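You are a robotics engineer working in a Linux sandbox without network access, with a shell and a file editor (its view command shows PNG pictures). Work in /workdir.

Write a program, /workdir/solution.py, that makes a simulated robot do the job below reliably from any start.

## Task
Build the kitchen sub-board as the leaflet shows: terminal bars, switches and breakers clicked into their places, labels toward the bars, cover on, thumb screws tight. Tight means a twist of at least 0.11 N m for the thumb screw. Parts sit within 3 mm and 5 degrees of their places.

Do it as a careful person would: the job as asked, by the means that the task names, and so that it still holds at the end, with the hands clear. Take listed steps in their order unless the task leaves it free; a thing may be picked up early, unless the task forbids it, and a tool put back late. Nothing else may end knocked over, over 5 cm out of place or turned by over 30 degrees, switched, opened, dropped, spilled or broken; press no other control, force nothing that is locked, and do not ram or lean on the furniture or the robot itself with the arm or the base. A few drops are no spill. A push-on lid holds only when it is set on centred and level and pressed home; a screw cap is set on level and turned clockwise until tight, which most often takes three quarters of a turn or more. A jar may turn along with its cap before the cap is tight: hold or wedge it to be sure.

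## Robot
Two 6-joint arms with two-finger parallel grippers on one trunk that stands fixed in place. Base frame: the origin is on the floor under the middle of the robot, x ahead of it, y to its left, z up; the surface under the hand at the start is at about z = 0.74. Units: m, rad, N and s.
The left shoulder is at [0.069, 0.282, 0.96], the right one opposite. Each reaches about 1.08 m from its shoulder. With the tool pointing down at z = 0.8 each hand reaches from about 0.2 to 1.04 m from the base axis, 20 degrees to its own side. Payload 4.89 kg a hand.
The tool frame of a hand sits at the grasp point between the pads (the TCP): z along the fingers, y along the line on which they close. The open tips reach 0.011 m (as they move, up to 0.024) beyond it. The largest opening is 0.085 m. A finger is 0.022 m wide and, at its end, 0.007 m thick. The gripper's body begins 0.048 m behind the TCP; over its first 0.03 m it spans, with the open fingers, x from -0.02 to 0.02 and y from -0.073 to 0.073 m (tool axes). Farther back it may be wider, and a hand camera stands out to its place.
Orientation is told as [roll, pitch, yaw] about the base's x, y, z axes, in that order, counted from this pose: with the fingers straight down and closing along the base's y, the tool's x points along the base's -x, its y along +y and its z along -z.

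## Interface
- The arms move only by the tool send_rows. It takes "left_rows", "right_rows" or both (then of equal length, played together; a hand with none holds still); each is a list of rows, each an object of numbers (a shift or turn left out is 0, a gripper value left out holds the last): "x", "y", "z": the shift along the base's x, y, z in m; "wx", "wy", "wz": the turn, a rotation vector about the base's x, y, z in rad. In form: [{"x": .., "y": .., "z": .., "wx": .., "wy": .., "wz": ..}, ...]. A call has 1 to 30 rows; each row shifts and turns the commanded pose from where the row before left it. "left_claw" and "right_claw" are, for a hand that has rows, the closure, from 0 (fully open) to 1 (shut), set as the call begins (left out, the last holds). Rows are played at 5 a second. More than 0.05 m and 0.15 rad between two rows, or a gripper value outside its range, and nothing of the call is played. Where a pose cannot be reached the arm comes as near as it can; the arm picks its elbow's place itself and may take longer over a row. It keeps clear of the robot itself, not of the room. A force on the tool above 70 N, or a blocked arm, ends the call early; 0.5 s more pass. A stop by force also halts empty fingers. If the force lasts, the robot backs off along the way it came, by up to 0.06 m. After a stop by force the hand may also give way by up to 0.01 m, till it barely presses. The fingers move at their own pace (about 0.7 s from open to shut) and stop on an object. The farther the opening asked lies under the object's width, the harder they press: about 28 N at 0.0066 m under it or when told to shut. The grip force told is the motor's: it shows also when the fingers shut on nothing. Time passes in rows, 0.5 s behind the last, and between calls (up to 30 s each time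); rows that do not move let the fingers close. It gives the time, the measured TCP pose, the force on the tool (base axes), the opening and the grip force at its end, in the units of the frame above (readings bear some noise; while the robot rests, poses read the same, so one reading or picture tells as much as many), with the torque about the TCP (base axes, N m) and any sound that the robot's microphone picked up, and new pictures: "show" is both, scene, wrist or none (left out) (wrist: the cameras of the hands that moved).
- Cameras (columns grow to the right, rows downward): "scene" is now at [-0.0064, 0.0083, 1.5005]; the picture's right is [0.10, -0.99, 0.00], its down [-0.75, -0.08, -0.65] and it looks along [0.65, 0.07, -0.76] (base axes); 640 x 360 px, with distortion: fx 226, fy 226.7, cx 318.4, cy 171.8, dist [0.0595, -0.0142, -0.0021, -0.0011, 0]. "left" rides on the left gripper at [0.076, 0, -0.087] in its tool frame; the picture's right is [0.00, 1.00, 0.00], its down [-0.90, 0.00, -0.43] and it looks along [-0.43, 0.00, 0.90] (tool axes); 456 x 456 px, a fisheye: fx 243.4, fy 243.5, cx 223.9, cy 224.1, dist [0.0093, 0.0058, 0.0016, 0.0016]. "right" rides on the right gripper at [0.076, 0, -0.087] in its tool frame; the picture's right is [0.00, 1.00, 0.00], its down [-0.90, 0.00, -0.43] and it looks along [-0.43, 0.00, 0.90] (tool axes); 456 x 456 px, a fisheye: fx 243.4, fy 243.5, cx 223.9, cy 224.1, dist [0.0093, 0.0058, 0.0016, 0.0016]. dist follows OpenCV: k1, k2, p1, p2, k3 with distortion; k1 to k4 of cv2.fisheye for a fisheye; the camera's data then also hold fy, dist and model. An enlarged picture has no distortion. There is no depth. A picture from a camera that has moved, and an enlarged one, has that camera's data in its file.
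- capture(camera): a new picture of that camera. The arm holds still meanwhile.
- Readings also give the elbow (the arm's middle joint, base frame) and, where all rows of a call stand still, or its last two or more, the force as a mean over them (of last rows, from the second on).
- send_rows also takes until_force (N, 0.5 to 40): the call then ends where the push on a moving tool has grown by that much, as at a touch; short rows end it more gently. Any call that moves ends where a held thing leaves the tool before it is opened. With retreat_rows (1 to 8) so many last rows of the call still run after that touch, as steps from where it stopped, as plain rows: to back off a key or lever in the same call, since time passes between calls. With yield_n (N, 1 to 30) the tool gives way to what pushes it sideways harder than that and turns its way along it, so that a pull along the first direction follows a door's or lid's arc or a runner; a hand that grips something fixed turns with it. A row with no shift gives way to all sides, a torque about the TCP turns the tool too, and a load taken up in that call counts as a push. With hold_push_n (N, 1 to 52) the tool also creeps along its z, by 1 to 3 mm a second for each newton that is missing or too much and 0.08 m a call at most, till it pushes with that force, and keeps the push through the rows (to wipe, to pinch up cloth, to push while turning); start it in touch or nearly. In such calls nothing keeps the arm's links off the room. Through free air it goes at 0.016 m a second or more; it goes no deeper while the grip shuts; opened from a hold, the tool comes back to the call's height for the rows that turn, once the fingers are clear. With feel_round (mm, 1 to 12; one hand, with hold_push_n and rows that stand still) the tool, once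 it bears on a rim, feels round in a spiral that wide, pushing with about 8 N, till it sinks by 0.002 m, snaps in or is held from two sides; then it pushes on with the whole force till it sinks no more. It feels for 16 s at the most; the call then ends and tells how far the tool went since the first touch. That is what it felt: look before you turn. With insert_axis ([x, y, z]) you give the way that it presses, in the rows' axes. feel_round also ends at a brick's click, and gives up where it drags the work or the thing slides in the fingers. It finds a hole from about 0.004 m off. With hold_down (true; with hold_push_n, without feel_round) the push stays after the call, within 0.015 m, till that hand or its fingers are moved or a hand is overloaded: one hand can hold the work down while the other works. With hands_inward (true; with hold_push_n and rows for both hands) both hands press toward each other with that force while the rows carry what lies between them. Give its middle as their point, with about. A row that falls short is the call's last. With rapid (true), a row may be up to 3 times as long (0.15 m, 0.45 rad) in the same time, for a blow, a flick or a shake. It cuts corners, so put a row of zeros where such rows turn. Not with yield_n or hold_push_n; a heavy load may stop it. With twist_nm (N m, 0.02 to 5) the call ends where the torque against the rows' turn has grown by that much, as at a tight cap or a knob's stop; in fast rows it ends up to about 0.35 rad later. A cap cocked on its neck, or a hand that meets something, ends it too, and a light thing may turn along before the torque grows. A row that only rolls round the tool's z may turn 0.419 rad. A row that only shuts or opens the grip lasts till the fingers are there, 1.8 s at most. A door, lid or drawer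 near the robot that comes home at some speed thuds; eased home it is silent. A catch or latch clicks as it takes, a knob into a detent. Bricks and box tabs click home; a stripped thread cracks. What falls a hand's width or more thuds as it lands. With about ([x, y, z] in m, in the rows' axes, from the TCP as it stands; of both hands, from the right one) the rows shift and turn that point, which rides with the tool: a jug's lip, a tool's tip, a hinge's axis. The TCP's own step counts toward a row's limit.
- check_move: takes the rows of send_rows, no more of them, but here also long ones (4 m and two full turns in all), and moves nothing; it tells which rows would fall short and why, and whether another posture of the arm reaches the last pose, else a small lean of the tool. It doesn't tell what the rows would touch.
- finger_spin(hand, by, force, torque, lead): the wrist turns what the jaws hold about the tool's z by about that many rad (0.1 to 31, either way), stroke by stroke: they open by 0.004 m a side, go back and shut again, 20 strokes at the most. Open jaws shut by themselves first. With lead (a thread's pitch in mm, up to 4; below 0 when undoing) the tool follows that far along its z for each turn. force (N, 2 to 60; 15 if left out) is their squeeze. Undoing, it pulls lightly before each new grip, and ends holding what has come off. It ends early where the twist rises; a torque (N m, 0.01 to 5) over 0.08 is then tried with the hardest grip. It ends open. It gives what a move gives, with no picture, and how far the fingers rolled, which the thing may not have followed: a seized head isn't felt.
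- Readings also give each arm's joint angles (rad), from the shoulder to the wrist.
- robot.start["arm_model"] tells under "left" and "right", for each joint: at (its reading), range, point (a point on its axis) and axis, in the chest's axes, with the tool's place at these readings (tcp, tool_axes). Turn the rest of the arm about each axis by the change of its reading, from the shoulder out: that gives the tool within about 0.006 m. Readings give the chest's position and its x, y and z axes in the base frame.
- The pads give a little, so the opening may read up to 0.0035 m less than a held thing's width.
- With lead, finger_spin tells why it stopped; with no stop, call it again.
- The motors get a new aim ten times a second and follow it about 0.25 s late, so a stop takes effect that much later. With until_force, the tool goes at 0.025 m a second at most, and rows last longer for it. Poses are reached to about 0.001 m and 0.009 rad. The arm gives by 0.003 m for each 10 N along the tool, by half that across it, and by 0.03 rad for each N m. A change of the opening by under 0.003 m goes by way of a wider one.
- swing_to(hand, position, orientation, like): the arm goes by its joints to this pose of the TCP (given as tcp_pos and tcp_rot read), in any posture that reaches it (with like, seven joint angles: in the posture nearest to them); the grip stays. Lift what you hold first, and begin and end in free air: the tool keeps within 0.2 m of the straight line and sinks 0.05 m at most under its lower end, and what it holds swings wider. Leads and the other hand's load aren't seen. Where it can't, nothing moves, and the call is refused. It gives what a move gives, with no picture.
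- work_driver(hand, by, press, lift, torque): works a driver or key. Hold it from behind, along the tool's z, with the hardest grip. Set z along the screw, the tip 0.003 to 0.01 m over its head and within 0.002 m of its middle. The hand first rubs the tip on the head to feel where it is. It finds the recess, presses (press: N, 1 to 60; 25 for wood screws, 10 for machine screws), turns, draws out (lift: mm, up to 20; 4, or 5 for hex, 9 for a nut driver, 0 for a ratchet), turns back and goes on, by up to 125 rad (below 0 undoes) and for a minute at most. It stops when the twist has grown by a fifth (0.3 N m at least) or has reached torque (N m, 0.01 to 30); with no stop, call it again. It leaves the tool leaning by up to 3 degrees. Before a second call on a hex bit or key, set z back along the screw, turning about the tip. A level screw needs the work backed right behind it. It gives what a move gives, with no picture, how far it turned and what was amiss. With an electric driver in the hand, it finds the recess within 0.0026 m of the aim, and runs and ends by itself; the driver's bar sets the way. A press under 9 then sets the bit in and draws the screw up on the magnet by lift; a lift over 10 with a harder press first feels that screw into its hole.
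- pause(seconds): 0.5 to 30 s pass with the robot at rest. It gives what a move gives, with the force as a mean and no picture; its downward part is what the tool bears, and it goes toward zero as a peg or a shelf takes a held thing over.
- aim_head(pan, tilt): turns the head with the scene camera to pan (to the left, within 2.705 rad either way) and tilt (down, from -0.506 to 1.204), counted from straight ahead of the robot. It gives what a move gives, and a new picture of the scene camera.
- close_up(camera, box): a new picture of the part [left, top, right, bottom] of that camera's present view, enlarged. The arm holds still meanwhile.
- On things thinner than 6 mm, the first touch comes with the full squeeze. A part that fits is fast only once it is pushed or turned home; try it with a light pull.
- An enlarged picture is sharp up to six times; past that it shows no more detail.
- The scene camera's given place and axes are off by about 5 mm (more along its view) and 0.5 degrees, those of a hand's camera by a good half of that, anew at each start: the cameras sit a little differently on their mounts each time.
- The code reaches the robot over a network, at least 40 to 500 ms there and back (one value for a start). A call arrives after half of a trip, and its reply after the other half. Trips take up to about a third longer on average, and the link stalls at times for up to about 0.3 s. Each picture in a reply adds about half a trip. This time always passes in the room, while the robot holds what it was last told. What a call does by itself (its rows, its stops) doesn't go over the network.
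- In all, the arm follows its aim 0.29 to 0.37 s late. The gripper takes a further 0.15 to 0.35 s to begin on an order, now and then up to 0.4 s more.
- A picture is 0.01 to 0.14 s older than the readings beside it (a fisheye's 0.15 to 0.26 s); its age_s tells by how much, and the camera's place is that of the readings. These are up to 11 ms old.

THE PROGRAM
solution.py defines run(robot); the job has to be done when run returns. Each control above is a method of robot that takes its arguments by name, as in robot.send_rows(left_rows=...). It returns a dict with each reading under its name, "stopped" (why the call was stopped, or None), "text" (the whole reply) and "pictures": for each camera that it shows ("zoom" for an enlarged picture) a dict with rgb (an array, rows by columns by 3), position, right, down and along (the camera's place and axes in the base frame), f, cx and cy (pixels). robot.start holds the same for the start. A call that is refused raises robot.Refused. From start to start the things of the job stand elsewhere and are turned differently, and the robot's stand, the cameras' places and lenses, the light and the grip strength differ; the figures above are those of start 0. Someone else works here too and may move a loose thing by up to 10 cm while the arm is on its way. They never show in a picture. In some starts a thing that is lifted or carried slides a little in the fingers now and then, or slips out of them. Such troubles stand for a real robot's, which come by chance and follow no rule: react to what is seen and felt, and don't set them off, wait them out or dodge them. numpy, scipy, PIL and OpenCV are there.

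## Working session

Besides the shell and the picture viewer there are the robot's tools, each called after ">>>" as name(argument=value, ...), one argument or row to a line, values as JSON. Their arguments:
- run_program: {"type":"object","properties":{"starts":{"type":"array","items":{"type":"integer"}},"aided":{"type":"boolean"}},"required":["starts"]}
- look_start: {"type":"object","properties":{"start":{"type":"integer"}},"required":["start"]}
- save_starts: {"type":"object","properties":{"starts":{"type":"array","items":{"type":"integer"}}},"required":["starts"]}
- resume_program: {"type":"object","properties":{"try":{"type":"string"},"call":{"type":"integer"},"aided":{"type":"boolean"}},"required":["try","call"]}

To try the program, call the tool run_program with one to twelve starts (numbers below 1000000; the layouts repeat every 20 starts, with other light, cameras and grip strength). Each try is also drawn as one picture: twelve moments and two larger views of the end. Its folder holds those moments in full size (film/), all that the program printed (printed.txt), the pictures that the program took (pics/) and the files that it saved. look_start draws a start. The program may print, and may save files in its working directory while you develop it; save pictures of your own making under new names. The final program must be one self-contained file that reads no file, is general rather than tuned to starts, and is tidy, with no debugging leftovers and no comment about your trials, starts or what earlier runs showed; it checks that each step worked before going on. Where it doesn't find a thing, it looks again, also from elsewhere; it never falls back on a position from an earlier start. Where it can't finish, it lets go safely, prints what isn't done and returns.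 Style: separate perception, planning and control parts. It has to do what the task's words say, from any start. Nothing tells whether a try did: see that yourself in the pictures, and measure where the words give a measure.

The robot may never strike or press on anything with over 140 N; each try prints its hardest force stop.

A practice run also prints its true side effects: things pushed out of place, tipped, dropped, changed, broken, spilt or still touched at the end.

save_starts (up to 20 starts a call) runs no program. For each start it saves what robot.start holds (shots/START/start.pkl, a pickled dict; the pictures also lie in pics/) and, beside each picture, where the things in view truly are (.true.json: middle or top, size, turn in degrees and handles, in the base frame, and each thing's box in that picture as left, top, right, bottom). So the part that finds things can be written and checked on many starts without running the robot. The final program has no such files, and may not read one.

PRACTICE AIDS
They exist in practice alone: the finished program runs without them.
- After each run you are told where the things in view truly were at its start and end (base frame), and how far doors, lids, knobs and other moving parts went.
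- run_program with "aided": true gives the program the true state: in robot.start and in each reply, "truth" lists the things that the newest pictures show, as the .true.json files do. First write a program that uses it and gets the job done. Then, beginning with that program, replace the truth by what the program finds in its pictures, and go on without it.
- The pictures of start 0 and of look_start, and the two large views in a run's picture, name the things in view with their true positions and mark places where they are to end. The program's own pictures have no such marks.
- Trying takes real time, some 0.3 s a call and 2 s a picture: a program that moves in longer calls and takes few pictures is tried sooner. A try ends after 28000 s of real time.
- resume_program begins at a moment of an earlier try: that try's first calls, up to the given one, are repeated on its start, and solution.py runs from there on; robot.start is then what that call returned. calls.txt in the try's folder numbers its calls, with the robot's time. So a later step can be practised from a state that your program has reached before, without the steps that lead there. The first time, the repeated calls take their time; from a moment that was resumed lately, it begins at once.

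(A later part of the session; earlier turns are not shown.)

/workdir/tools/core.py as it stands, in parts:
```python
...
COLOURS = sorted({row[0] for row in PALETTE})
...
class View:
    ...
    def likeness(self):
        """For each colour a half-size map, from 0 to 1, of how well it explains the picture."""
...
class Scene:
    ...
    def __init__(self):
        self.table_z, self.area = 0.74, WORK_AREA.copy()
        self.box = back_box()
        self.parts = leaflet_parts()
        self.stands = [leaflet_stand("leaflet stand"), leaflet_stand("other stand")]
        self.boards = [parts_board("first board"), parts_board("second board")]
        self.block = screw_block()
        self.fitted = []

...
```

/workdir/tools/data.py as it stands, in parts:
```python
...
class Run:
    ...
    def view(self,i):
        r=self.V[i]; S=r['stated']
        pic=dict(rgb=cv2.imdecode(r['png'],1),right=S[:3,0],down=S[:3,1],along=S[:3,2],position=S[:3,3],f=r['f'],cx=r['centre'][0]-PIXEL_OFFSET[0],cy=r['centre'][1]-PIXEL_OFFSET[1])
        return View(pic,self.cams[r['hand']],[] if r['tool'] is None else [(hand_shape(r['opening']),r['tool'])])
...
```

View /workdir/view/a.png

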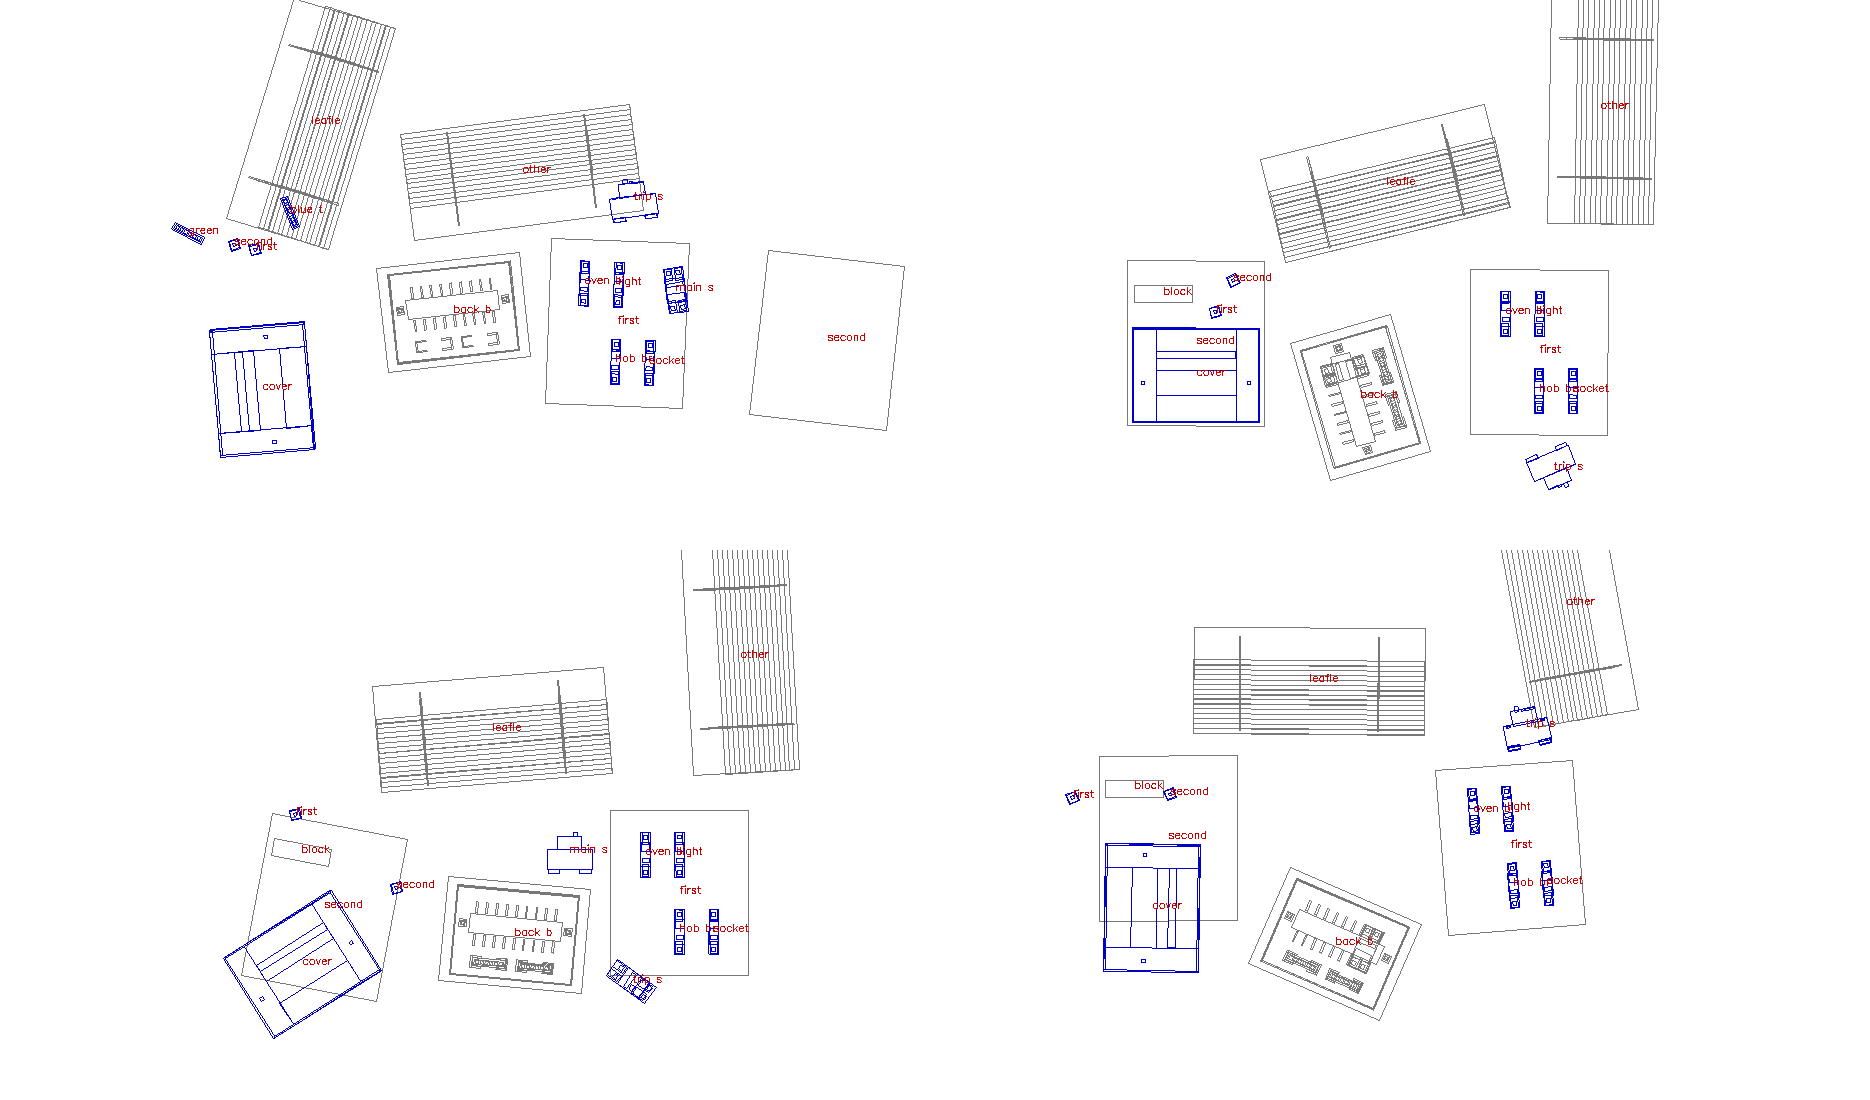

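```bash
cd /workdir/tools && export OMP_NUM_THREADS=1 OPENBLAS_NUM_THREADS=1 && cat > t6.py <<'E'
from data import *
R=Run(sys.argv[1]); ims=[]
for i in range(8): ims.append(cv2.resize(R.view(i).rgb.astype(np.uint8),(320,320)))
a=np.vstack([np.hstack(ims[:4]),np.hstack(ims[4:])]); b=np.hstack([cv2.resize(R.view(i).rgb.astype(np.uint8),(640,360)) for i in (8,9)])
cv2.imwrite('../view/a.png',np.vstack([a,b])[...,::-1])
for i in (8,9): print(R.view(i).camera.table, R.view(i).rgb.shape)
print(R.cams['left'].table,R.cams['right'].table)
E
python t6.py 400; grep -h "spot leaflet\|spot other" ../runs/019_start4*/log.txt | cut -c12-75 | awk '{print $2,$4,$6,$7,$8,$9,$10}' | column -c 200
```

```text
[146.01 112.24  74.94] (358, 640, 3)
[146.01 112.24  74.94] (358, 640, 3)
[145.04 115.24  80.51] [125.02  96.    63.57]bash: column: command not found
```

View /workdir/view/a.png

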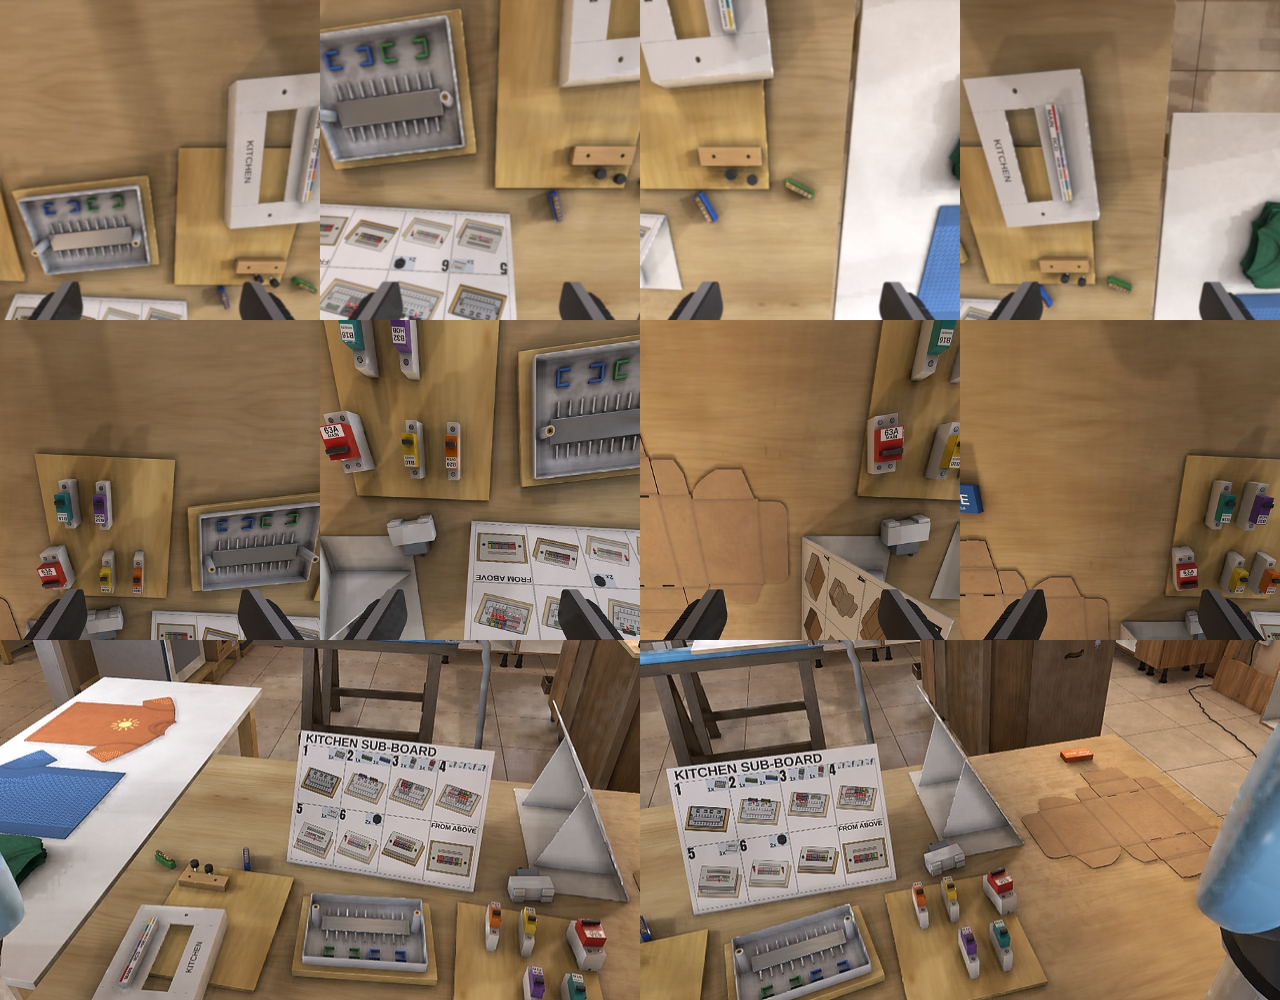

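```bash
cd /workdir/tools && export OMP_NUM_THREADS=1 OPENBLAS_NUM_THREADS=1 && cat > t7.py <<'E'
from data import *
rows=[]
for tag in ('400','402','412'):
    R=Run(tag); ims=[]
    for i in (8,9):
        v=R.view(i); ims.append(cv2.resize(v.rgb.astype(np.uint8),(320,180))); ims.append(np.dstack([cv2.resize((v.likeness[COLOURS.index('paper')]*255).astype(np.uint8),(320,180))]*3))
    v=R.view(5); ims+=[cv2.resize(v.rgb.astype(np.uint8),(180,180)),np.dstack([cv2.resize((v.likeness[COLOURS.index('paper')]*255).astype(np.uint8),(180,180))]*3)]
    rows.append(np.hstack(ims))
cv2.imwrite('../view/a.png',np.vstack(rows)[...,::-1])
for d in sorted(glob.glob('/workdir/runs/019_*')):
    R=Run(d); T={}
    for v in R.V: T.update({k:t[0] for k,t in v['truth'].items() if 'leaflet' in k})
    f=lambda p:'None' if p is None else '%4.0f %4.0f %4.0f'%(p[0,3]*1e3,p[1,3]*1e3,np.degrees(np.arctan2(p[1,0],p[0,0])))
    print(d[-3:],[f(R.end['poses'][n]) for n in('leaflet stand','other stand')],[(t['centre'][:2],t['yaw']) for k,t in sorted(T.items(),reverse=True)])
print(T)
E
python t7.py
```

```text
400 ['1025  334  -17', ' 936  -49   97'] [([0.964, 0.067], -93.0), ([1.1, -0.362], 0.0)]
401 [' 956   78  -81', '1102 -358   -0'] [([0.97, 0.079], -87.0), ([1.1, -0.362], 0.0)]
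402 [' 917   81  -76', '1053 -315   -1'] [([0.921, 0.084], -79.0), ([1.05, -0.312], 0.0)]
404 [' 899  117  -92', '1045 -366   -1'] [([0.906, 0.12], -93.0), ([1.05, -0.362], 0.0)]
405 [' 976   42   93', '1101 -411  179'] [([0.972, 0.044], -87.0), ([1.1, -0.411], 0.0)]
407 [' 923    4  -85', '1055 -447    3'] [([0.923, -0.006], -86.0), ([1.05, -0.461], 0.0)]
408 [' 905   93  -80', '1046 -310   -1'] [([0.91, 0.093], -84.0), ([1.05, -0.312], 0.0)]
410 ['1009  -23  -87', '1153 -456   -0'] [([1.015, -0.028], -89.0), ([1.15, -0.461], 0.0)]
411 [' 907  -52  -96', '1047 -450    2'] [([0.91, -0.055], -95.0), ([1.05, -0.462], 0.0)]
412 ['1012  219  -90', '1150 -248 -170'] [([1.012, 0.22], -89.0), ([1.15, -0.262], 0.0)]
414 [' 895   53  -87', '1046 -310    0'] [([0.904, 0.052], -89.0), ([1.05, -0.312], 0.0)]
418 [' 926  -71  -82', '1042 -439    5'] [([0.924, -0.072], -82.0), ([1.05, -0.462], 0.0)]
{'sub-board leaflet': {'name': 'sub-board leaflet', 'centre': [0.924, -0.072, 0.873], 'size': [0.42, 0.193, 0.265], 'yaw': -82.0, 'tilt': 0, 'foot_top_z': [0.74, 1.005]}, 'spares box leaflet': {'name': 'spares box leaflet', 'centre': [1.05, -0.462, 0.873], 'size': [0.42, 0.193, 0.265], 'yaw': 0.0, 'tilt': 0, 'foot_top_z': [0.74, 1.005]}}
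```

View /workdir/view/a.png

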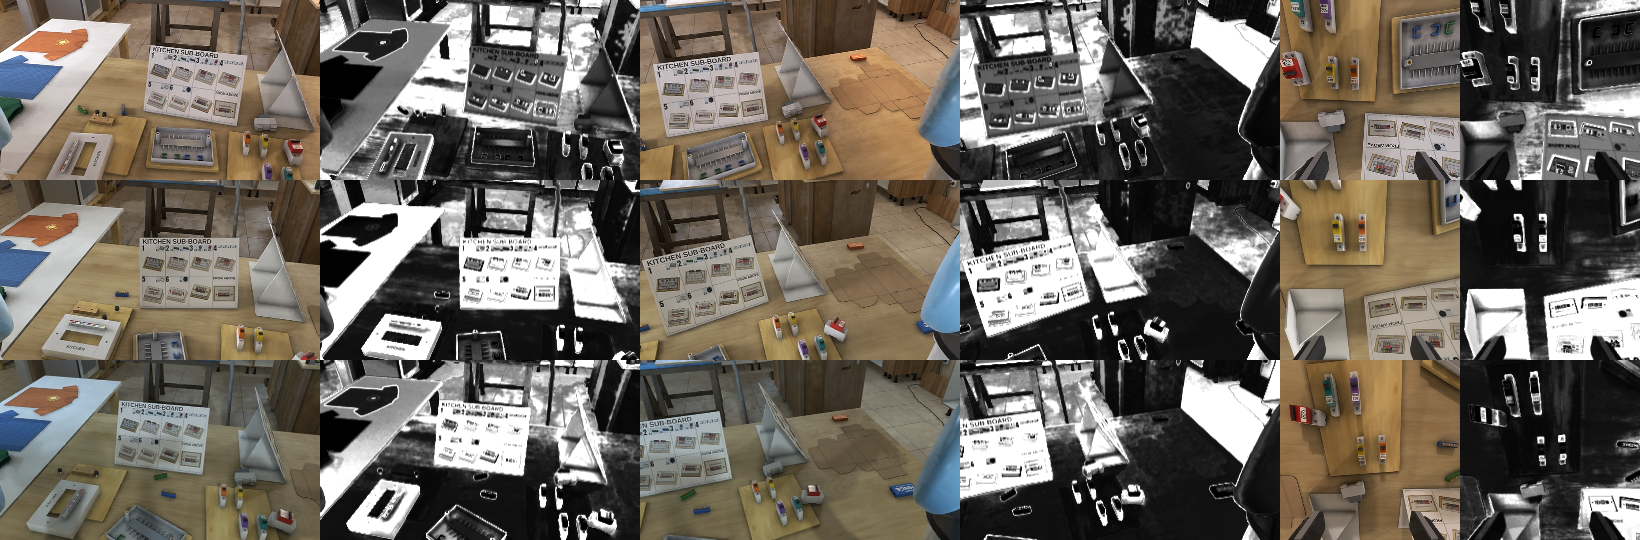

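```bash
cd /workdir; wc -l src/*.py; ls tools dev runs | head -100
```

```text
  204 src/a_geometry.py
  174 src/b_models.py
  369 src/c_perception.py
  239 src/d_scene.py
  340 src/e_planning.py
  165 src/f_control.py
  421 src/g_job.py
 1912 total
dev:
arm1.py
cov1.py
cov2.py
log.py
res.py
survey0.py

runs:
002_start11
003_start11
004_start11
005_start11
006_start20
006_start32
007_start11
008_start11
009_start100
009_start101
009_start102
009_start103
009_start104
009_start105
009_start106
009_start107
009_start108
009_start109
010_start110
010_start111
010_start112
010_start113
010_start114
010_start115
010_start116
010_start117
010_start118
010_start119
011_start131
012_start131
013_start131x
014_start205
014_start216
015_start205
016_start205
017_start216
017_start303
017_start309
018_start303
019_start400
019_start401
019_start402
019_start404
019_start405
019_start407
019_start408
019_start410
019_start411
019_start412
019_start414
019_start418

tools:
an1.py
an2.py
ba.py
base.py
build.py
c1.py
c2.py
collect.py
core.py
data.py
dbg.py
ed.py
g1.py
g2.py
geo.py
h1.py
mont.py
mz.py
names.py
ortho.py
pal0.py
palfit.py
resume.py
s1.txt
s2.txt
s3.py
s4.py
s5.py
samples0.pkl
samples1.pkl
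show.py
t1.py
t2.py
t3.py
t4.py
t5.py
t6.py
t7.py
```

```bash
cd /workdir; cat src/a_geometry.py src/b_models.py
```

```text
"""Builds the kitchen sub-board: terminal bars, switches, breakers, cover and thumb screws.

The file has five parts: geometry, models of the things, perception, planning and control.
The job at its end joins them. Poses are 4 x 4 matrices, lengths are in metres unless a
table says millimetres.
"""
import itertools
from dataclasses import dataclass, field
from functools import cached_property, lru_cache

import cv2
import numpy as np
from scipy import ndimage, optimize
from scipy.spatial.transform import Rotation

# ======================================================================================
# Geometry
# ======================================================================================

MM = 1e-3
X, Y, Z = np.eye(3)


def frame(axes=None, origin=(0, 0, 0)):
    pose = np.eye(4)
    if axes is not None:
        pose[:3, :3] = axes
    pose[:3, 3] = origin
    return pose


def shift(x=0.0, y=0.0, z=0.0):
    return frame(origin=(x, y, z))


def turn(vector):
    return frame(Rotation.from_rotvec(vector).as_matrix())


def inv(pose):
    return frame(pose[:3, :3].T, -pose[:3, :3].T @ pose[:3, 3])


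def apply(pose, points):
    return np.asarray(points) @ pose[:3, :3].T + pose[:3, 3]


def unit(vectors):
    return vectors / (np.linalg.norm(vectors, axis=-1, keepdims=True) + 1e-12)


def nudge(pose, step):
    """The pose shifted by step[:3] and turned about its own origin by step[3:], in outer axes."""
    return frame(turn(step[3:])[:3, :3] @ pose[:3, :3], pose[:3, 3] + step[:3])


def step_between(start, end):
    """The step for which nudge(start, step) is end."""
    spin = Rotation.from_matrix(end[:3, :3] @ start[:3, :3].T).as_rotvec()
    return np.r_[end[:3, 3] - start[:3, 3], spin]


def apart(one, other):
    """Distance and angle between two poses."""
    step = step_between(one, other)
    return np.linalg.norm(step[:3]), np.linalg.norm(step[3:])


def swing(start, end):
    """The least turn that takes one direction to another."""
    axis = np.cross(start, end)
    if np.linalg.norm(axis) < 1e-9:
        axis = np.cross(start, Y if abs(start[1]) < 0.9 else X)
    return turn(unit(axis) * angle_between(start, end))


def angle_between(one, other):
    return np.arctan2(np.linalg.norm(np.cross(one, other)), np.dot(one, other))


def line(start, end, length=0.045, angle=0.14):
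    """Poses on the straight way from start (left out) to end, no farther apart than given."""
    step = step_between(start, end)
    count = int(max(np.linalg.norm(step[:3]) / length, np.linalg.norm(step[3:]) / angle)) + 1
    return [nudge(start, step * k / count) for k in range(1, count + 1)]


@dataclass
class Solids:
    """Boxes in any attitude, each with the margin that is to stay free around it."""
    poses: np.ndarray
    half: np.ndarray
    margin: np.ndarray

    @staticmethod
    def joined(many):
        return Solids(*(np.concatenate([getattr(s, key) for s in many]) for key in ("poses", "half", "margin")))

    def at(self, poses):
        """A copy of the boxes at each of the poses."""
        poses = np.reshape(poses, (-1, 1, 4, 4))
        return Solids((poses @ self.poses).reshape(-1, 4, 4), np.tile(self.half, (len(poses), 1)),
                      np.tile(self.margin, len(poses)))

    def slack(self, other, enough=0.01):
        """The least room that is left between the two sets beyond their margins, up to enough."""
        reach, other_reach = (np.einsum("nij,nj->ni", np.abs(s.poses[:, :3, :3]), s.half) + s.margin[:, None]
                              for s in (self, other))
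        offset = self.poses[:, None, :3, 3] - other.poses[:, :3, 3]
        i, j = np.nonzero((np.abs(offset) - reach[:, None] - other_reach).max(2) < enough)
        mine, theirs = self.poses[i, :3, :3], other.poses[j, :3, :3]
        a, b = mine.transpose(0, 2, 1), theirs.transpose(0, 2, 1)
        ways = unit(np.concatenate([a, b, np.cross(a[:, :, None], b[:, None]).reshape(-1, 9, 3)], 1))
        gaps = (np.abs(ways @ offset[i, j, :, None]) - np.abs(ways @ mine) @ self.half[i, :, None]
                - np.abs(ways @ theirs) @ other.half[j, :, None])[..., 0]
        gaps = np.where(np.linalg.norm(ways, axis=2) > 0.99, gaps, -np.inf).max(1)
        return (gaps - self.margin[i] - other.margin[j]).min(initial=enough)


class Shape:
    """A rigid thing made of blocks (x0, x1, y0, y1, z0, z1, colour) and upright rods
    (x, y, radius, z0, z1, colour), given in millimetres. Its edges are sampled at spacing,
    but for those of the vague blocks, whose places are known only roughly."""

    def __init__(self, blocks=(), rods=(), spacing=2.0, vague=()):
        self.pieces = list(blocks), list(rods), list(vague)
        blocks = [*blocks, *vague]
        self.colours = np.array([p[-1] for p in (*blocks, *rods)] + ["nothing"])
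        self.spacing = spacing * MM
        self.blocks = np.sort(np.array([b[:6] for b in blocks], float).reshape(-1, 3, 2)) * MM
        self.rods = np.array([r[:5] for r in rods], float).reshape(-1, 5) * MM
        around_rods = [[(x - r, x + r), (y - r, y + r), (z0, z1)] for x, y, r, z0, z1 in self.rods]
        self.spans = np.r_[self.blocks, np.reshape(around_rods, (-1, 3, 2))]
        self.corners = np.array([corner for span in self.spans for corner in itertools.product(*span)])
        self.middle = (self.corners.min(0) + self.corners.max(0)) / 2
        self.radius = np.linalg.norm(self.corners - self.middle, axis=1).max()

    def with_part(self, shape, pose, loosely):
        """This shape with another joined to it, not turned. Of one that sits loosely, the blocks are vague."""
        blocks, rods, vague = map(list, self.pieces)
        x, y, z = pose[:3, 3] / MM
        (vague if loosely else blocks).extend((*np.add(b[:6], (x, x, y, y, z, z)), b[6]) for b in shape.pieces[0])
        rods.extend((*np.add(r[:5], (x, y, 0, z, z)), r[5]) for r in shape.pieces[1])
        return Shape(blocks, rods, self.spacing / MM, vague)

    def solids(self, margin=0.0):
        poses = np.array([shift(*span.mean(1)) for span in self.spans])
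        return Solids(poses, np.diff(self.spans)[..., 0] / 2, np.broadcast_to(margin, len(poses)))

    def cast(self, eye, rays):
        """For each ray: how far it runs, which piece it meets (-1: none) and on which side."""
        rate = 1 / np.where(np.abs(rays) < 1e-12, 1e-12, rays)
        entry = np.zeros((len(rays), len(self.blocks)))
        leave, side = entry + np.inf, entry.astype(int) - 1
        for axis in range(3):
            one, two = (rate[:, axis, None] * (self.blocks[:, axis, k] - eye[axis]) for k in (0, 1))
            near = np.minimum(one, two)
            side[near > entry] = axis
            entry, leave = np.maximum(entry, near), np.minimum(leave, np.maximum(one, two))
        depth = np.where((entry < leave) & (side >= 0), entry, np.inf)
        if len(self.rods):
            off = eye[:2] - self.rods[:, :2]
            a = (rays[:, :2] ** 2).sum(1)[:, None] + 1e-15
            b = rays[:, :2] @ off.T
            square = b * b - a * ((off ** 2).sum(1) - self.rods[:, 2] ** 2)
            root = np.sqrt(np.maximum(square, 0))
            one, two = ((self.rods[:, k] - eye[2]) * rate[:, 2:] for k in (3, 4))
            cap, wall = np.minimum(one, two), (-b - root) / a
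            entry = np.maximum(cap, wall)
            met = (square > 0) & (entry > 0) & (entry < np.minimum((root - b) / a, np.maximum(one, two)))
            depth = np.c_[depth, np.where(met, entry, np.inf)]
            side = np.c_[side, np.where(cap > wall, 2, 3)]
        piece, ray = depth.argmin(1), np.arange(len(rays))
        depth = depth[ray, piece]
        return depth, np.where(np.isfinite(depth), piece, -1), side[ray, piece]

    def _stations(self, start, end):
        count = int((end - start) / self.spacing)
        return start + (np.arange(count) + 0.5) / max(count, 1) * (end - start)

    @cached_property
    def _fixed_edges(self):
        rows = []
        for span, axis in itertools.product(self.blocks[:len(self.pieces[0])], range(3)):
            along, one, two = np.roll(span, -axis, 0)
            for point in itertools.product(self._stations(*along), one, two):
                rows.append([*np.roll(point, axis), *np.eye(3)[axis]])
        for x, y, radius, *ends in self.rods:
            count = max(12, int(2 * np.pi * radius / self.spacing))
            for z, angle in itertools.product(ends, np.arange(count) * 2 * np.pi / count):
                cos, sin = np.cos(angle), np.sin(angle)
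                rows.append([x + radius * cos, y + radius * sin, z, -sin, cos, 0])
        return np.array(rows)

    def edges(self, eye):
        """Points on all edges and on the rods' outlines as seen from eye, and their directions."""
        rows = []
        for x, y, radius, z0, z1 in self.rods:
            facing = np.arctan2(eye[1] - y, eye[0] - x)
            spread = np.arccos(min(1.0, radius / (np.hypot(eye[0] - x, eye[1] - y) + 1e-9)))
            for angle, z in itertools.product((facing - spread, facing + spread), self._stations(z0, z1)):
                rows.append([x + radius * np.cos(angle), y + radius * np.sin(angle), z, *Z])
        rows = np.r_[self._fixed_edges, np.reshape(rows, (-1, 6))]
        return rows[:, :3], rows[:, 3:]
# ======================================================================================
# Models of the things and of the hand (millimetres, z up from a thing's underside)
# ======================================================================================

RAIL_Y, BARS_Y, POST_X = -14, 55, 96
FLOOR_Z, POST_Z = 24, 70.7
COVER_Z, COVER_TOP = 35, 38
SCREW_HEAD = 18.3 * MM


@dataclass(eq=False)
class Thing:
    """Something on the table. Its pose is None while it is not known."""
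    name: str
    shape: Shape
    colour: str                 # by which it is looked for
    ups: tuple = (Z,)           # own directions that point up in its usual resting poses
    symmetry: int = 1           # turns about z in which it looks the same
    margin: float = 0.0         # room to be kept around it
    pose: np.ndarray = None

    @property
    def spins(self):
        """The turns after which it looks the same."""
        return [turn(Z * 2 * np.pi * k / self.symmetry) for k in range(self.symmetry)]

    @property
    def is_round(self):
        return self.symmetry > 2

    @property
    def middle(self):
        return apply(self.pose, self.shape.middle)


@dataclass(eq=False)
class Part(Thing):
    """A thing that is to be fitted to the back box."""
    seat: np.ndarray = None     # its place in the box's frame
    lead_in: tuple = (0, 0, 0)  # from the seat to where the last push begins
    push: float = 0.0           # the force that takes it home
    mouth: float = 0.0          # for one that sits loosely: the height over its seat under which it is guided
    lean: float = 0.55          # how far the hand may lean while fitting it
    pinches: tuple = ()         # (axis, block, cost): blocks that the pads may pinch along an axis
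    rests: tuple = (Z,)         # own directions that may point up when it is set down, best first
    clicked: bool = False


def mirrored(blocks, axis):
    """The blocks and their mirror images across the plane x = 0 or y = 0."""
    signs = [-1 if k // 2 == axis else 1 for k in range(6)]
    return [*blocks, *((*np.multiply(b[:6], signs), b[6]) for b in blocks)]


def walls(x, y, thickness, z0, z1, colour):
    """Four walls, standing inside the rectangle with these half sides."""
    return (mirrored([(x - thickness, x, -y, y, z0, z1, colour)], 0)
            + mirrored([(thickness - x, x - thickness, y - thickness, y, z0, z1, colour)], 1))


def back_box():
    blocks = [(-130, 130, -95, 95, 0, 18, "board"), (-110, 110, -80, 80, 18, FLOOR_Z, "grey"),
              (-84, 84, RAIL_Y - 17.6, RAIL_Y + 17.6, FLOOR_Z, 29.8, "steel"),
              *walls(112, 82, 2.6, 18, 41, "grey")]
    for x, side in itertools.product(range(-72, 73, 18), (-1, 1)):
        blocks.append((x - 1.6, x + 1.6, RAIL_Y + 20 * side, RAIL_Y + 40 * side, FLOOR_Z, 30, "grey"))
    for x, colour in ((-42, "blue"), (42, "green")):
        for end in (-1, 1):
            blocks.append((x + 30.6 * end, x + 33.5 * end, BARS_Y - 10.5, BARS_Y + 10.5, FLOOR_Z, 30.6, colour))
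            blocks += [(x + 14 * end, x + 30.6 * end, BARS_Y + 7.6 * side, BARS_Y + 10.5 * side, FLOOR_Z, 30.6, colour)
                       for side in (-1, 1)]
    rods = [(x, RAIL_Y, radius, bottom, POST_Z + lift, colour) for x in (-POST_X, POST_X)
            for radius, bottom, lift, colour in ((7, FLOOR_Z, 0, "grey"), (4.4, 70, 0.05, "brass"),
                                                 (2.45, 70, 0.1, "dark"))]
    return Thing("back box", Shape(blocks, rods, spacing=3), "grey")


def switch(name, colour, x, half):
    """A main switch or trip switch (two ways wide) or a breaker (one way wide)."""
    poles = (-9, 9) if half > 9 else (0,)
    body = (-half, half, -40.8, 40.8, 6.8, 43.5, "white")
    nose = (-half, half, -22.3, 22.3, 43.5, 67.5, colour)
    label = half - (1.8 if half > 9 else 0.6)
    blocks = [body, nose, (2.3 - half, half - 2.3, -13.8, -7, 67.5, 75.2, "dark"),
              (-label, label, 6.1, 21.4, 67, 67.6, "label"),
              *mirrored([(pole - 6.3, pole + 6.3, 18.3, 39.6, 0, 6.8, "white") for pole in poles], 1)]
    if colour == "slate":
        blocks.append((4, 13, -2, 4, 67.5, 70.7, "yellow"))
    rods = [(pole, y, 3.6, 43, 43.6, "steel") for pole in poles for y in (-32, 32)]
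    return Part(name, Shape(blocks, rods), colour, ups=(Z, X, -X), seat=shift(x * MM, RAIL_Y * MM, FLOOR_Z * MM),
                lead_in=(2.5 * MM, 0, 10 * MM), push=22,
                pinches=((1, nose, 0), (0, (*body[:5], nose[5]), 1)), rests=(Z, X, -X))


def terminal_bar(colour, x):
    body = (-29.8, 29.8, -6.9, 6.9, 0, 19, colour)
    shape = Shape([body, (-27, 27, -4, 4, 19, 25.1, "brass")],
                  [(8.62 * (k - 2.5), 0, 2.8, 25.1, 25.7, "steel") for k in range(6)], spacing=1.5)
    return Part(f"{colour} terminal bar", shape, colour, ups=(Z, Y), symmetry=2,
                seat=shift(x * MM, BARS_Y * MM, FLOOR_Z * MM), lead_in=(0, 0, 11 * MM), push=12,
                pinches=((1, body, 0), (0, body, 0.6)), rests=(Z, Y, -Y))


def cover():
    strip = (-71.8, 71.8, 30.4, 43.7, COVER_TOP, 55, "label")
    plate = (COVER_TOP - 2, COVER_TOP, "white")
    blocks = [strip, (-72.7, 72.7, -86, -37.4, *plate), (-72.7, 72.7, 9.2, 86, *plate),
              *mirrored([(72.7, 116, -86, 86, *plate)], 0), *walls(116, 86, 2.8, 0, plate[0], "white")]
    rods = [(x, RAIL_Y, 3.0, plate[0], COVER_TOP + 0.1, "dark") for x in (-POST_X, POST_X)]
    return Part("cover", Shape(blocks, rods, spacing=3), "white", seat=shift(z=COVER_Z * MM),
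                lead_in=(0, 0, 27 * MM), push=2.5, mouth=18 * MM, lean=0.3, pinches=((1, strip, 0),))


def thumb_screw(name, x):
    rods = [(0, 0, 2.5, 0, 14, "steel"), (0, 0, 8, 14, 28, "dark"), (0, 0, 9.2, 15.5, 26.8, "dark")]
    return Part(name, Shape(rods=rods, spacing=1.0), "dark", ups=(Z, X, -Z), symmetry=12,
                seat=shift(x * MM, RAIL_Y * MM, (POST_Z - 6) * MM), lead_in=(0, 0, 13 * MM), push=2.5, mouth=7 * MM,
                lean=1.0, pinches=((1, (-6, 6, -9.2, 9.2, 15, 27), 0),), rests=(X, -X))


def parts_board(name):
    return Thing(name, Shape([(-125, 125, -150, 150, 0, 9, "board")], spacing=5), "board", symmetry=2, margin=1 * MM)


def screw_block():
    """The wooden block on one of the parts boards, in that board's frame."""
    return Thing("block", Shape([(-112, -6, 73, 104, 9, 27, "block")]), "block", margin=1 * MM)


def leaflet_stand(name):
    """A leaning sheet, in steps, on a base plate with two gussets behind it."""
    blocks = [(-210, 210, -96.5, 96.5, 0, 3, "paper")]
    for step in range(15):
        z0, z1 = 265 * step / 15, 265 * (step + 1) / 15
        blocks.append((-210, 210, 0.51 * z0 - 96.5, 0.51 * z1 - 96.5, z0, z1, "paper"))
    for z in range(0, 180, 30):
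        blocks += mirrored([(125, 127, 0.51 * z - 90, 80 - 0.47 * z, z, z + 30, "paper")], 0)
    return Thing(name, Shape(blocks, spacing=8), "paper", margin=5 * MM)


def leaflet_parts():
    """The parts in the order of the leaflet's steps."""
    return [terminal_bar("blue", -42), terminal_bar("green", 42),
            switch("main switch", "red", -54, 17.4), switch("trip switch", "slate", -18, 17.4),
            switch("hob breaker", "purple", 9, 8.4), switch("oven breaker", "orange", 27, 8.4),
            switch("socket breaker", "teal", 45, 8.4), switch("light breaker", "yellow", 63, 8.4),
            cover(), thumb_screw("first thumb screw", -POST_X), thumb_screw("second thumb screw", POST_X)]


WIDEST = 0.085
PAD_WIDTH, PAD_LENGTH = 0.022, 0.0375


def fingertip(opening):
    """How far the fingertips reach beyond the TCP."""
    return float(np.interp(opening, (0.02, 0.045, 0.06, WIDEST), (0.024, 0.022, 0.019, 0.011)))


@lru_cache(maxsize=None)
def _hand_shape(opening_mm):
    pad, tip = opening_mm / 2, fingertip(opening_mm * MM) / MM
    finger = [(-11, 11, pad, pad + 7, tip - 37.5, tip, "finger"),
              (-8, 8, pad + 7, pad + 13.5, tip - 40, tip - 5.5, "finger"),
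              (-14, 14, pad, pad + 31, tip - 58, tip - 38, "link"),
              (-19.5, 19.5, min(pad, 20), max(pad + 31, 68), -92, tip - 58, "link")]
    body = [(-20, 20, -40, 40, -100, -46, "body"), (-38, 38, -38, 38, -190, -94, "body"),
            (-55, -29, -17, 17, -135, -77, "body"), (63, 100, -17, 17, -114, -76, "body"),
            (38, 75, -12, 12, -128, -98, "body")]
    return Shape(mirrored(finger, 1) + body)


def hand_shape(opening):
    """The gripper with its camera, in the tool's frame."""
    return _hand_shape(round(opening / MM * 2) / 2)
```

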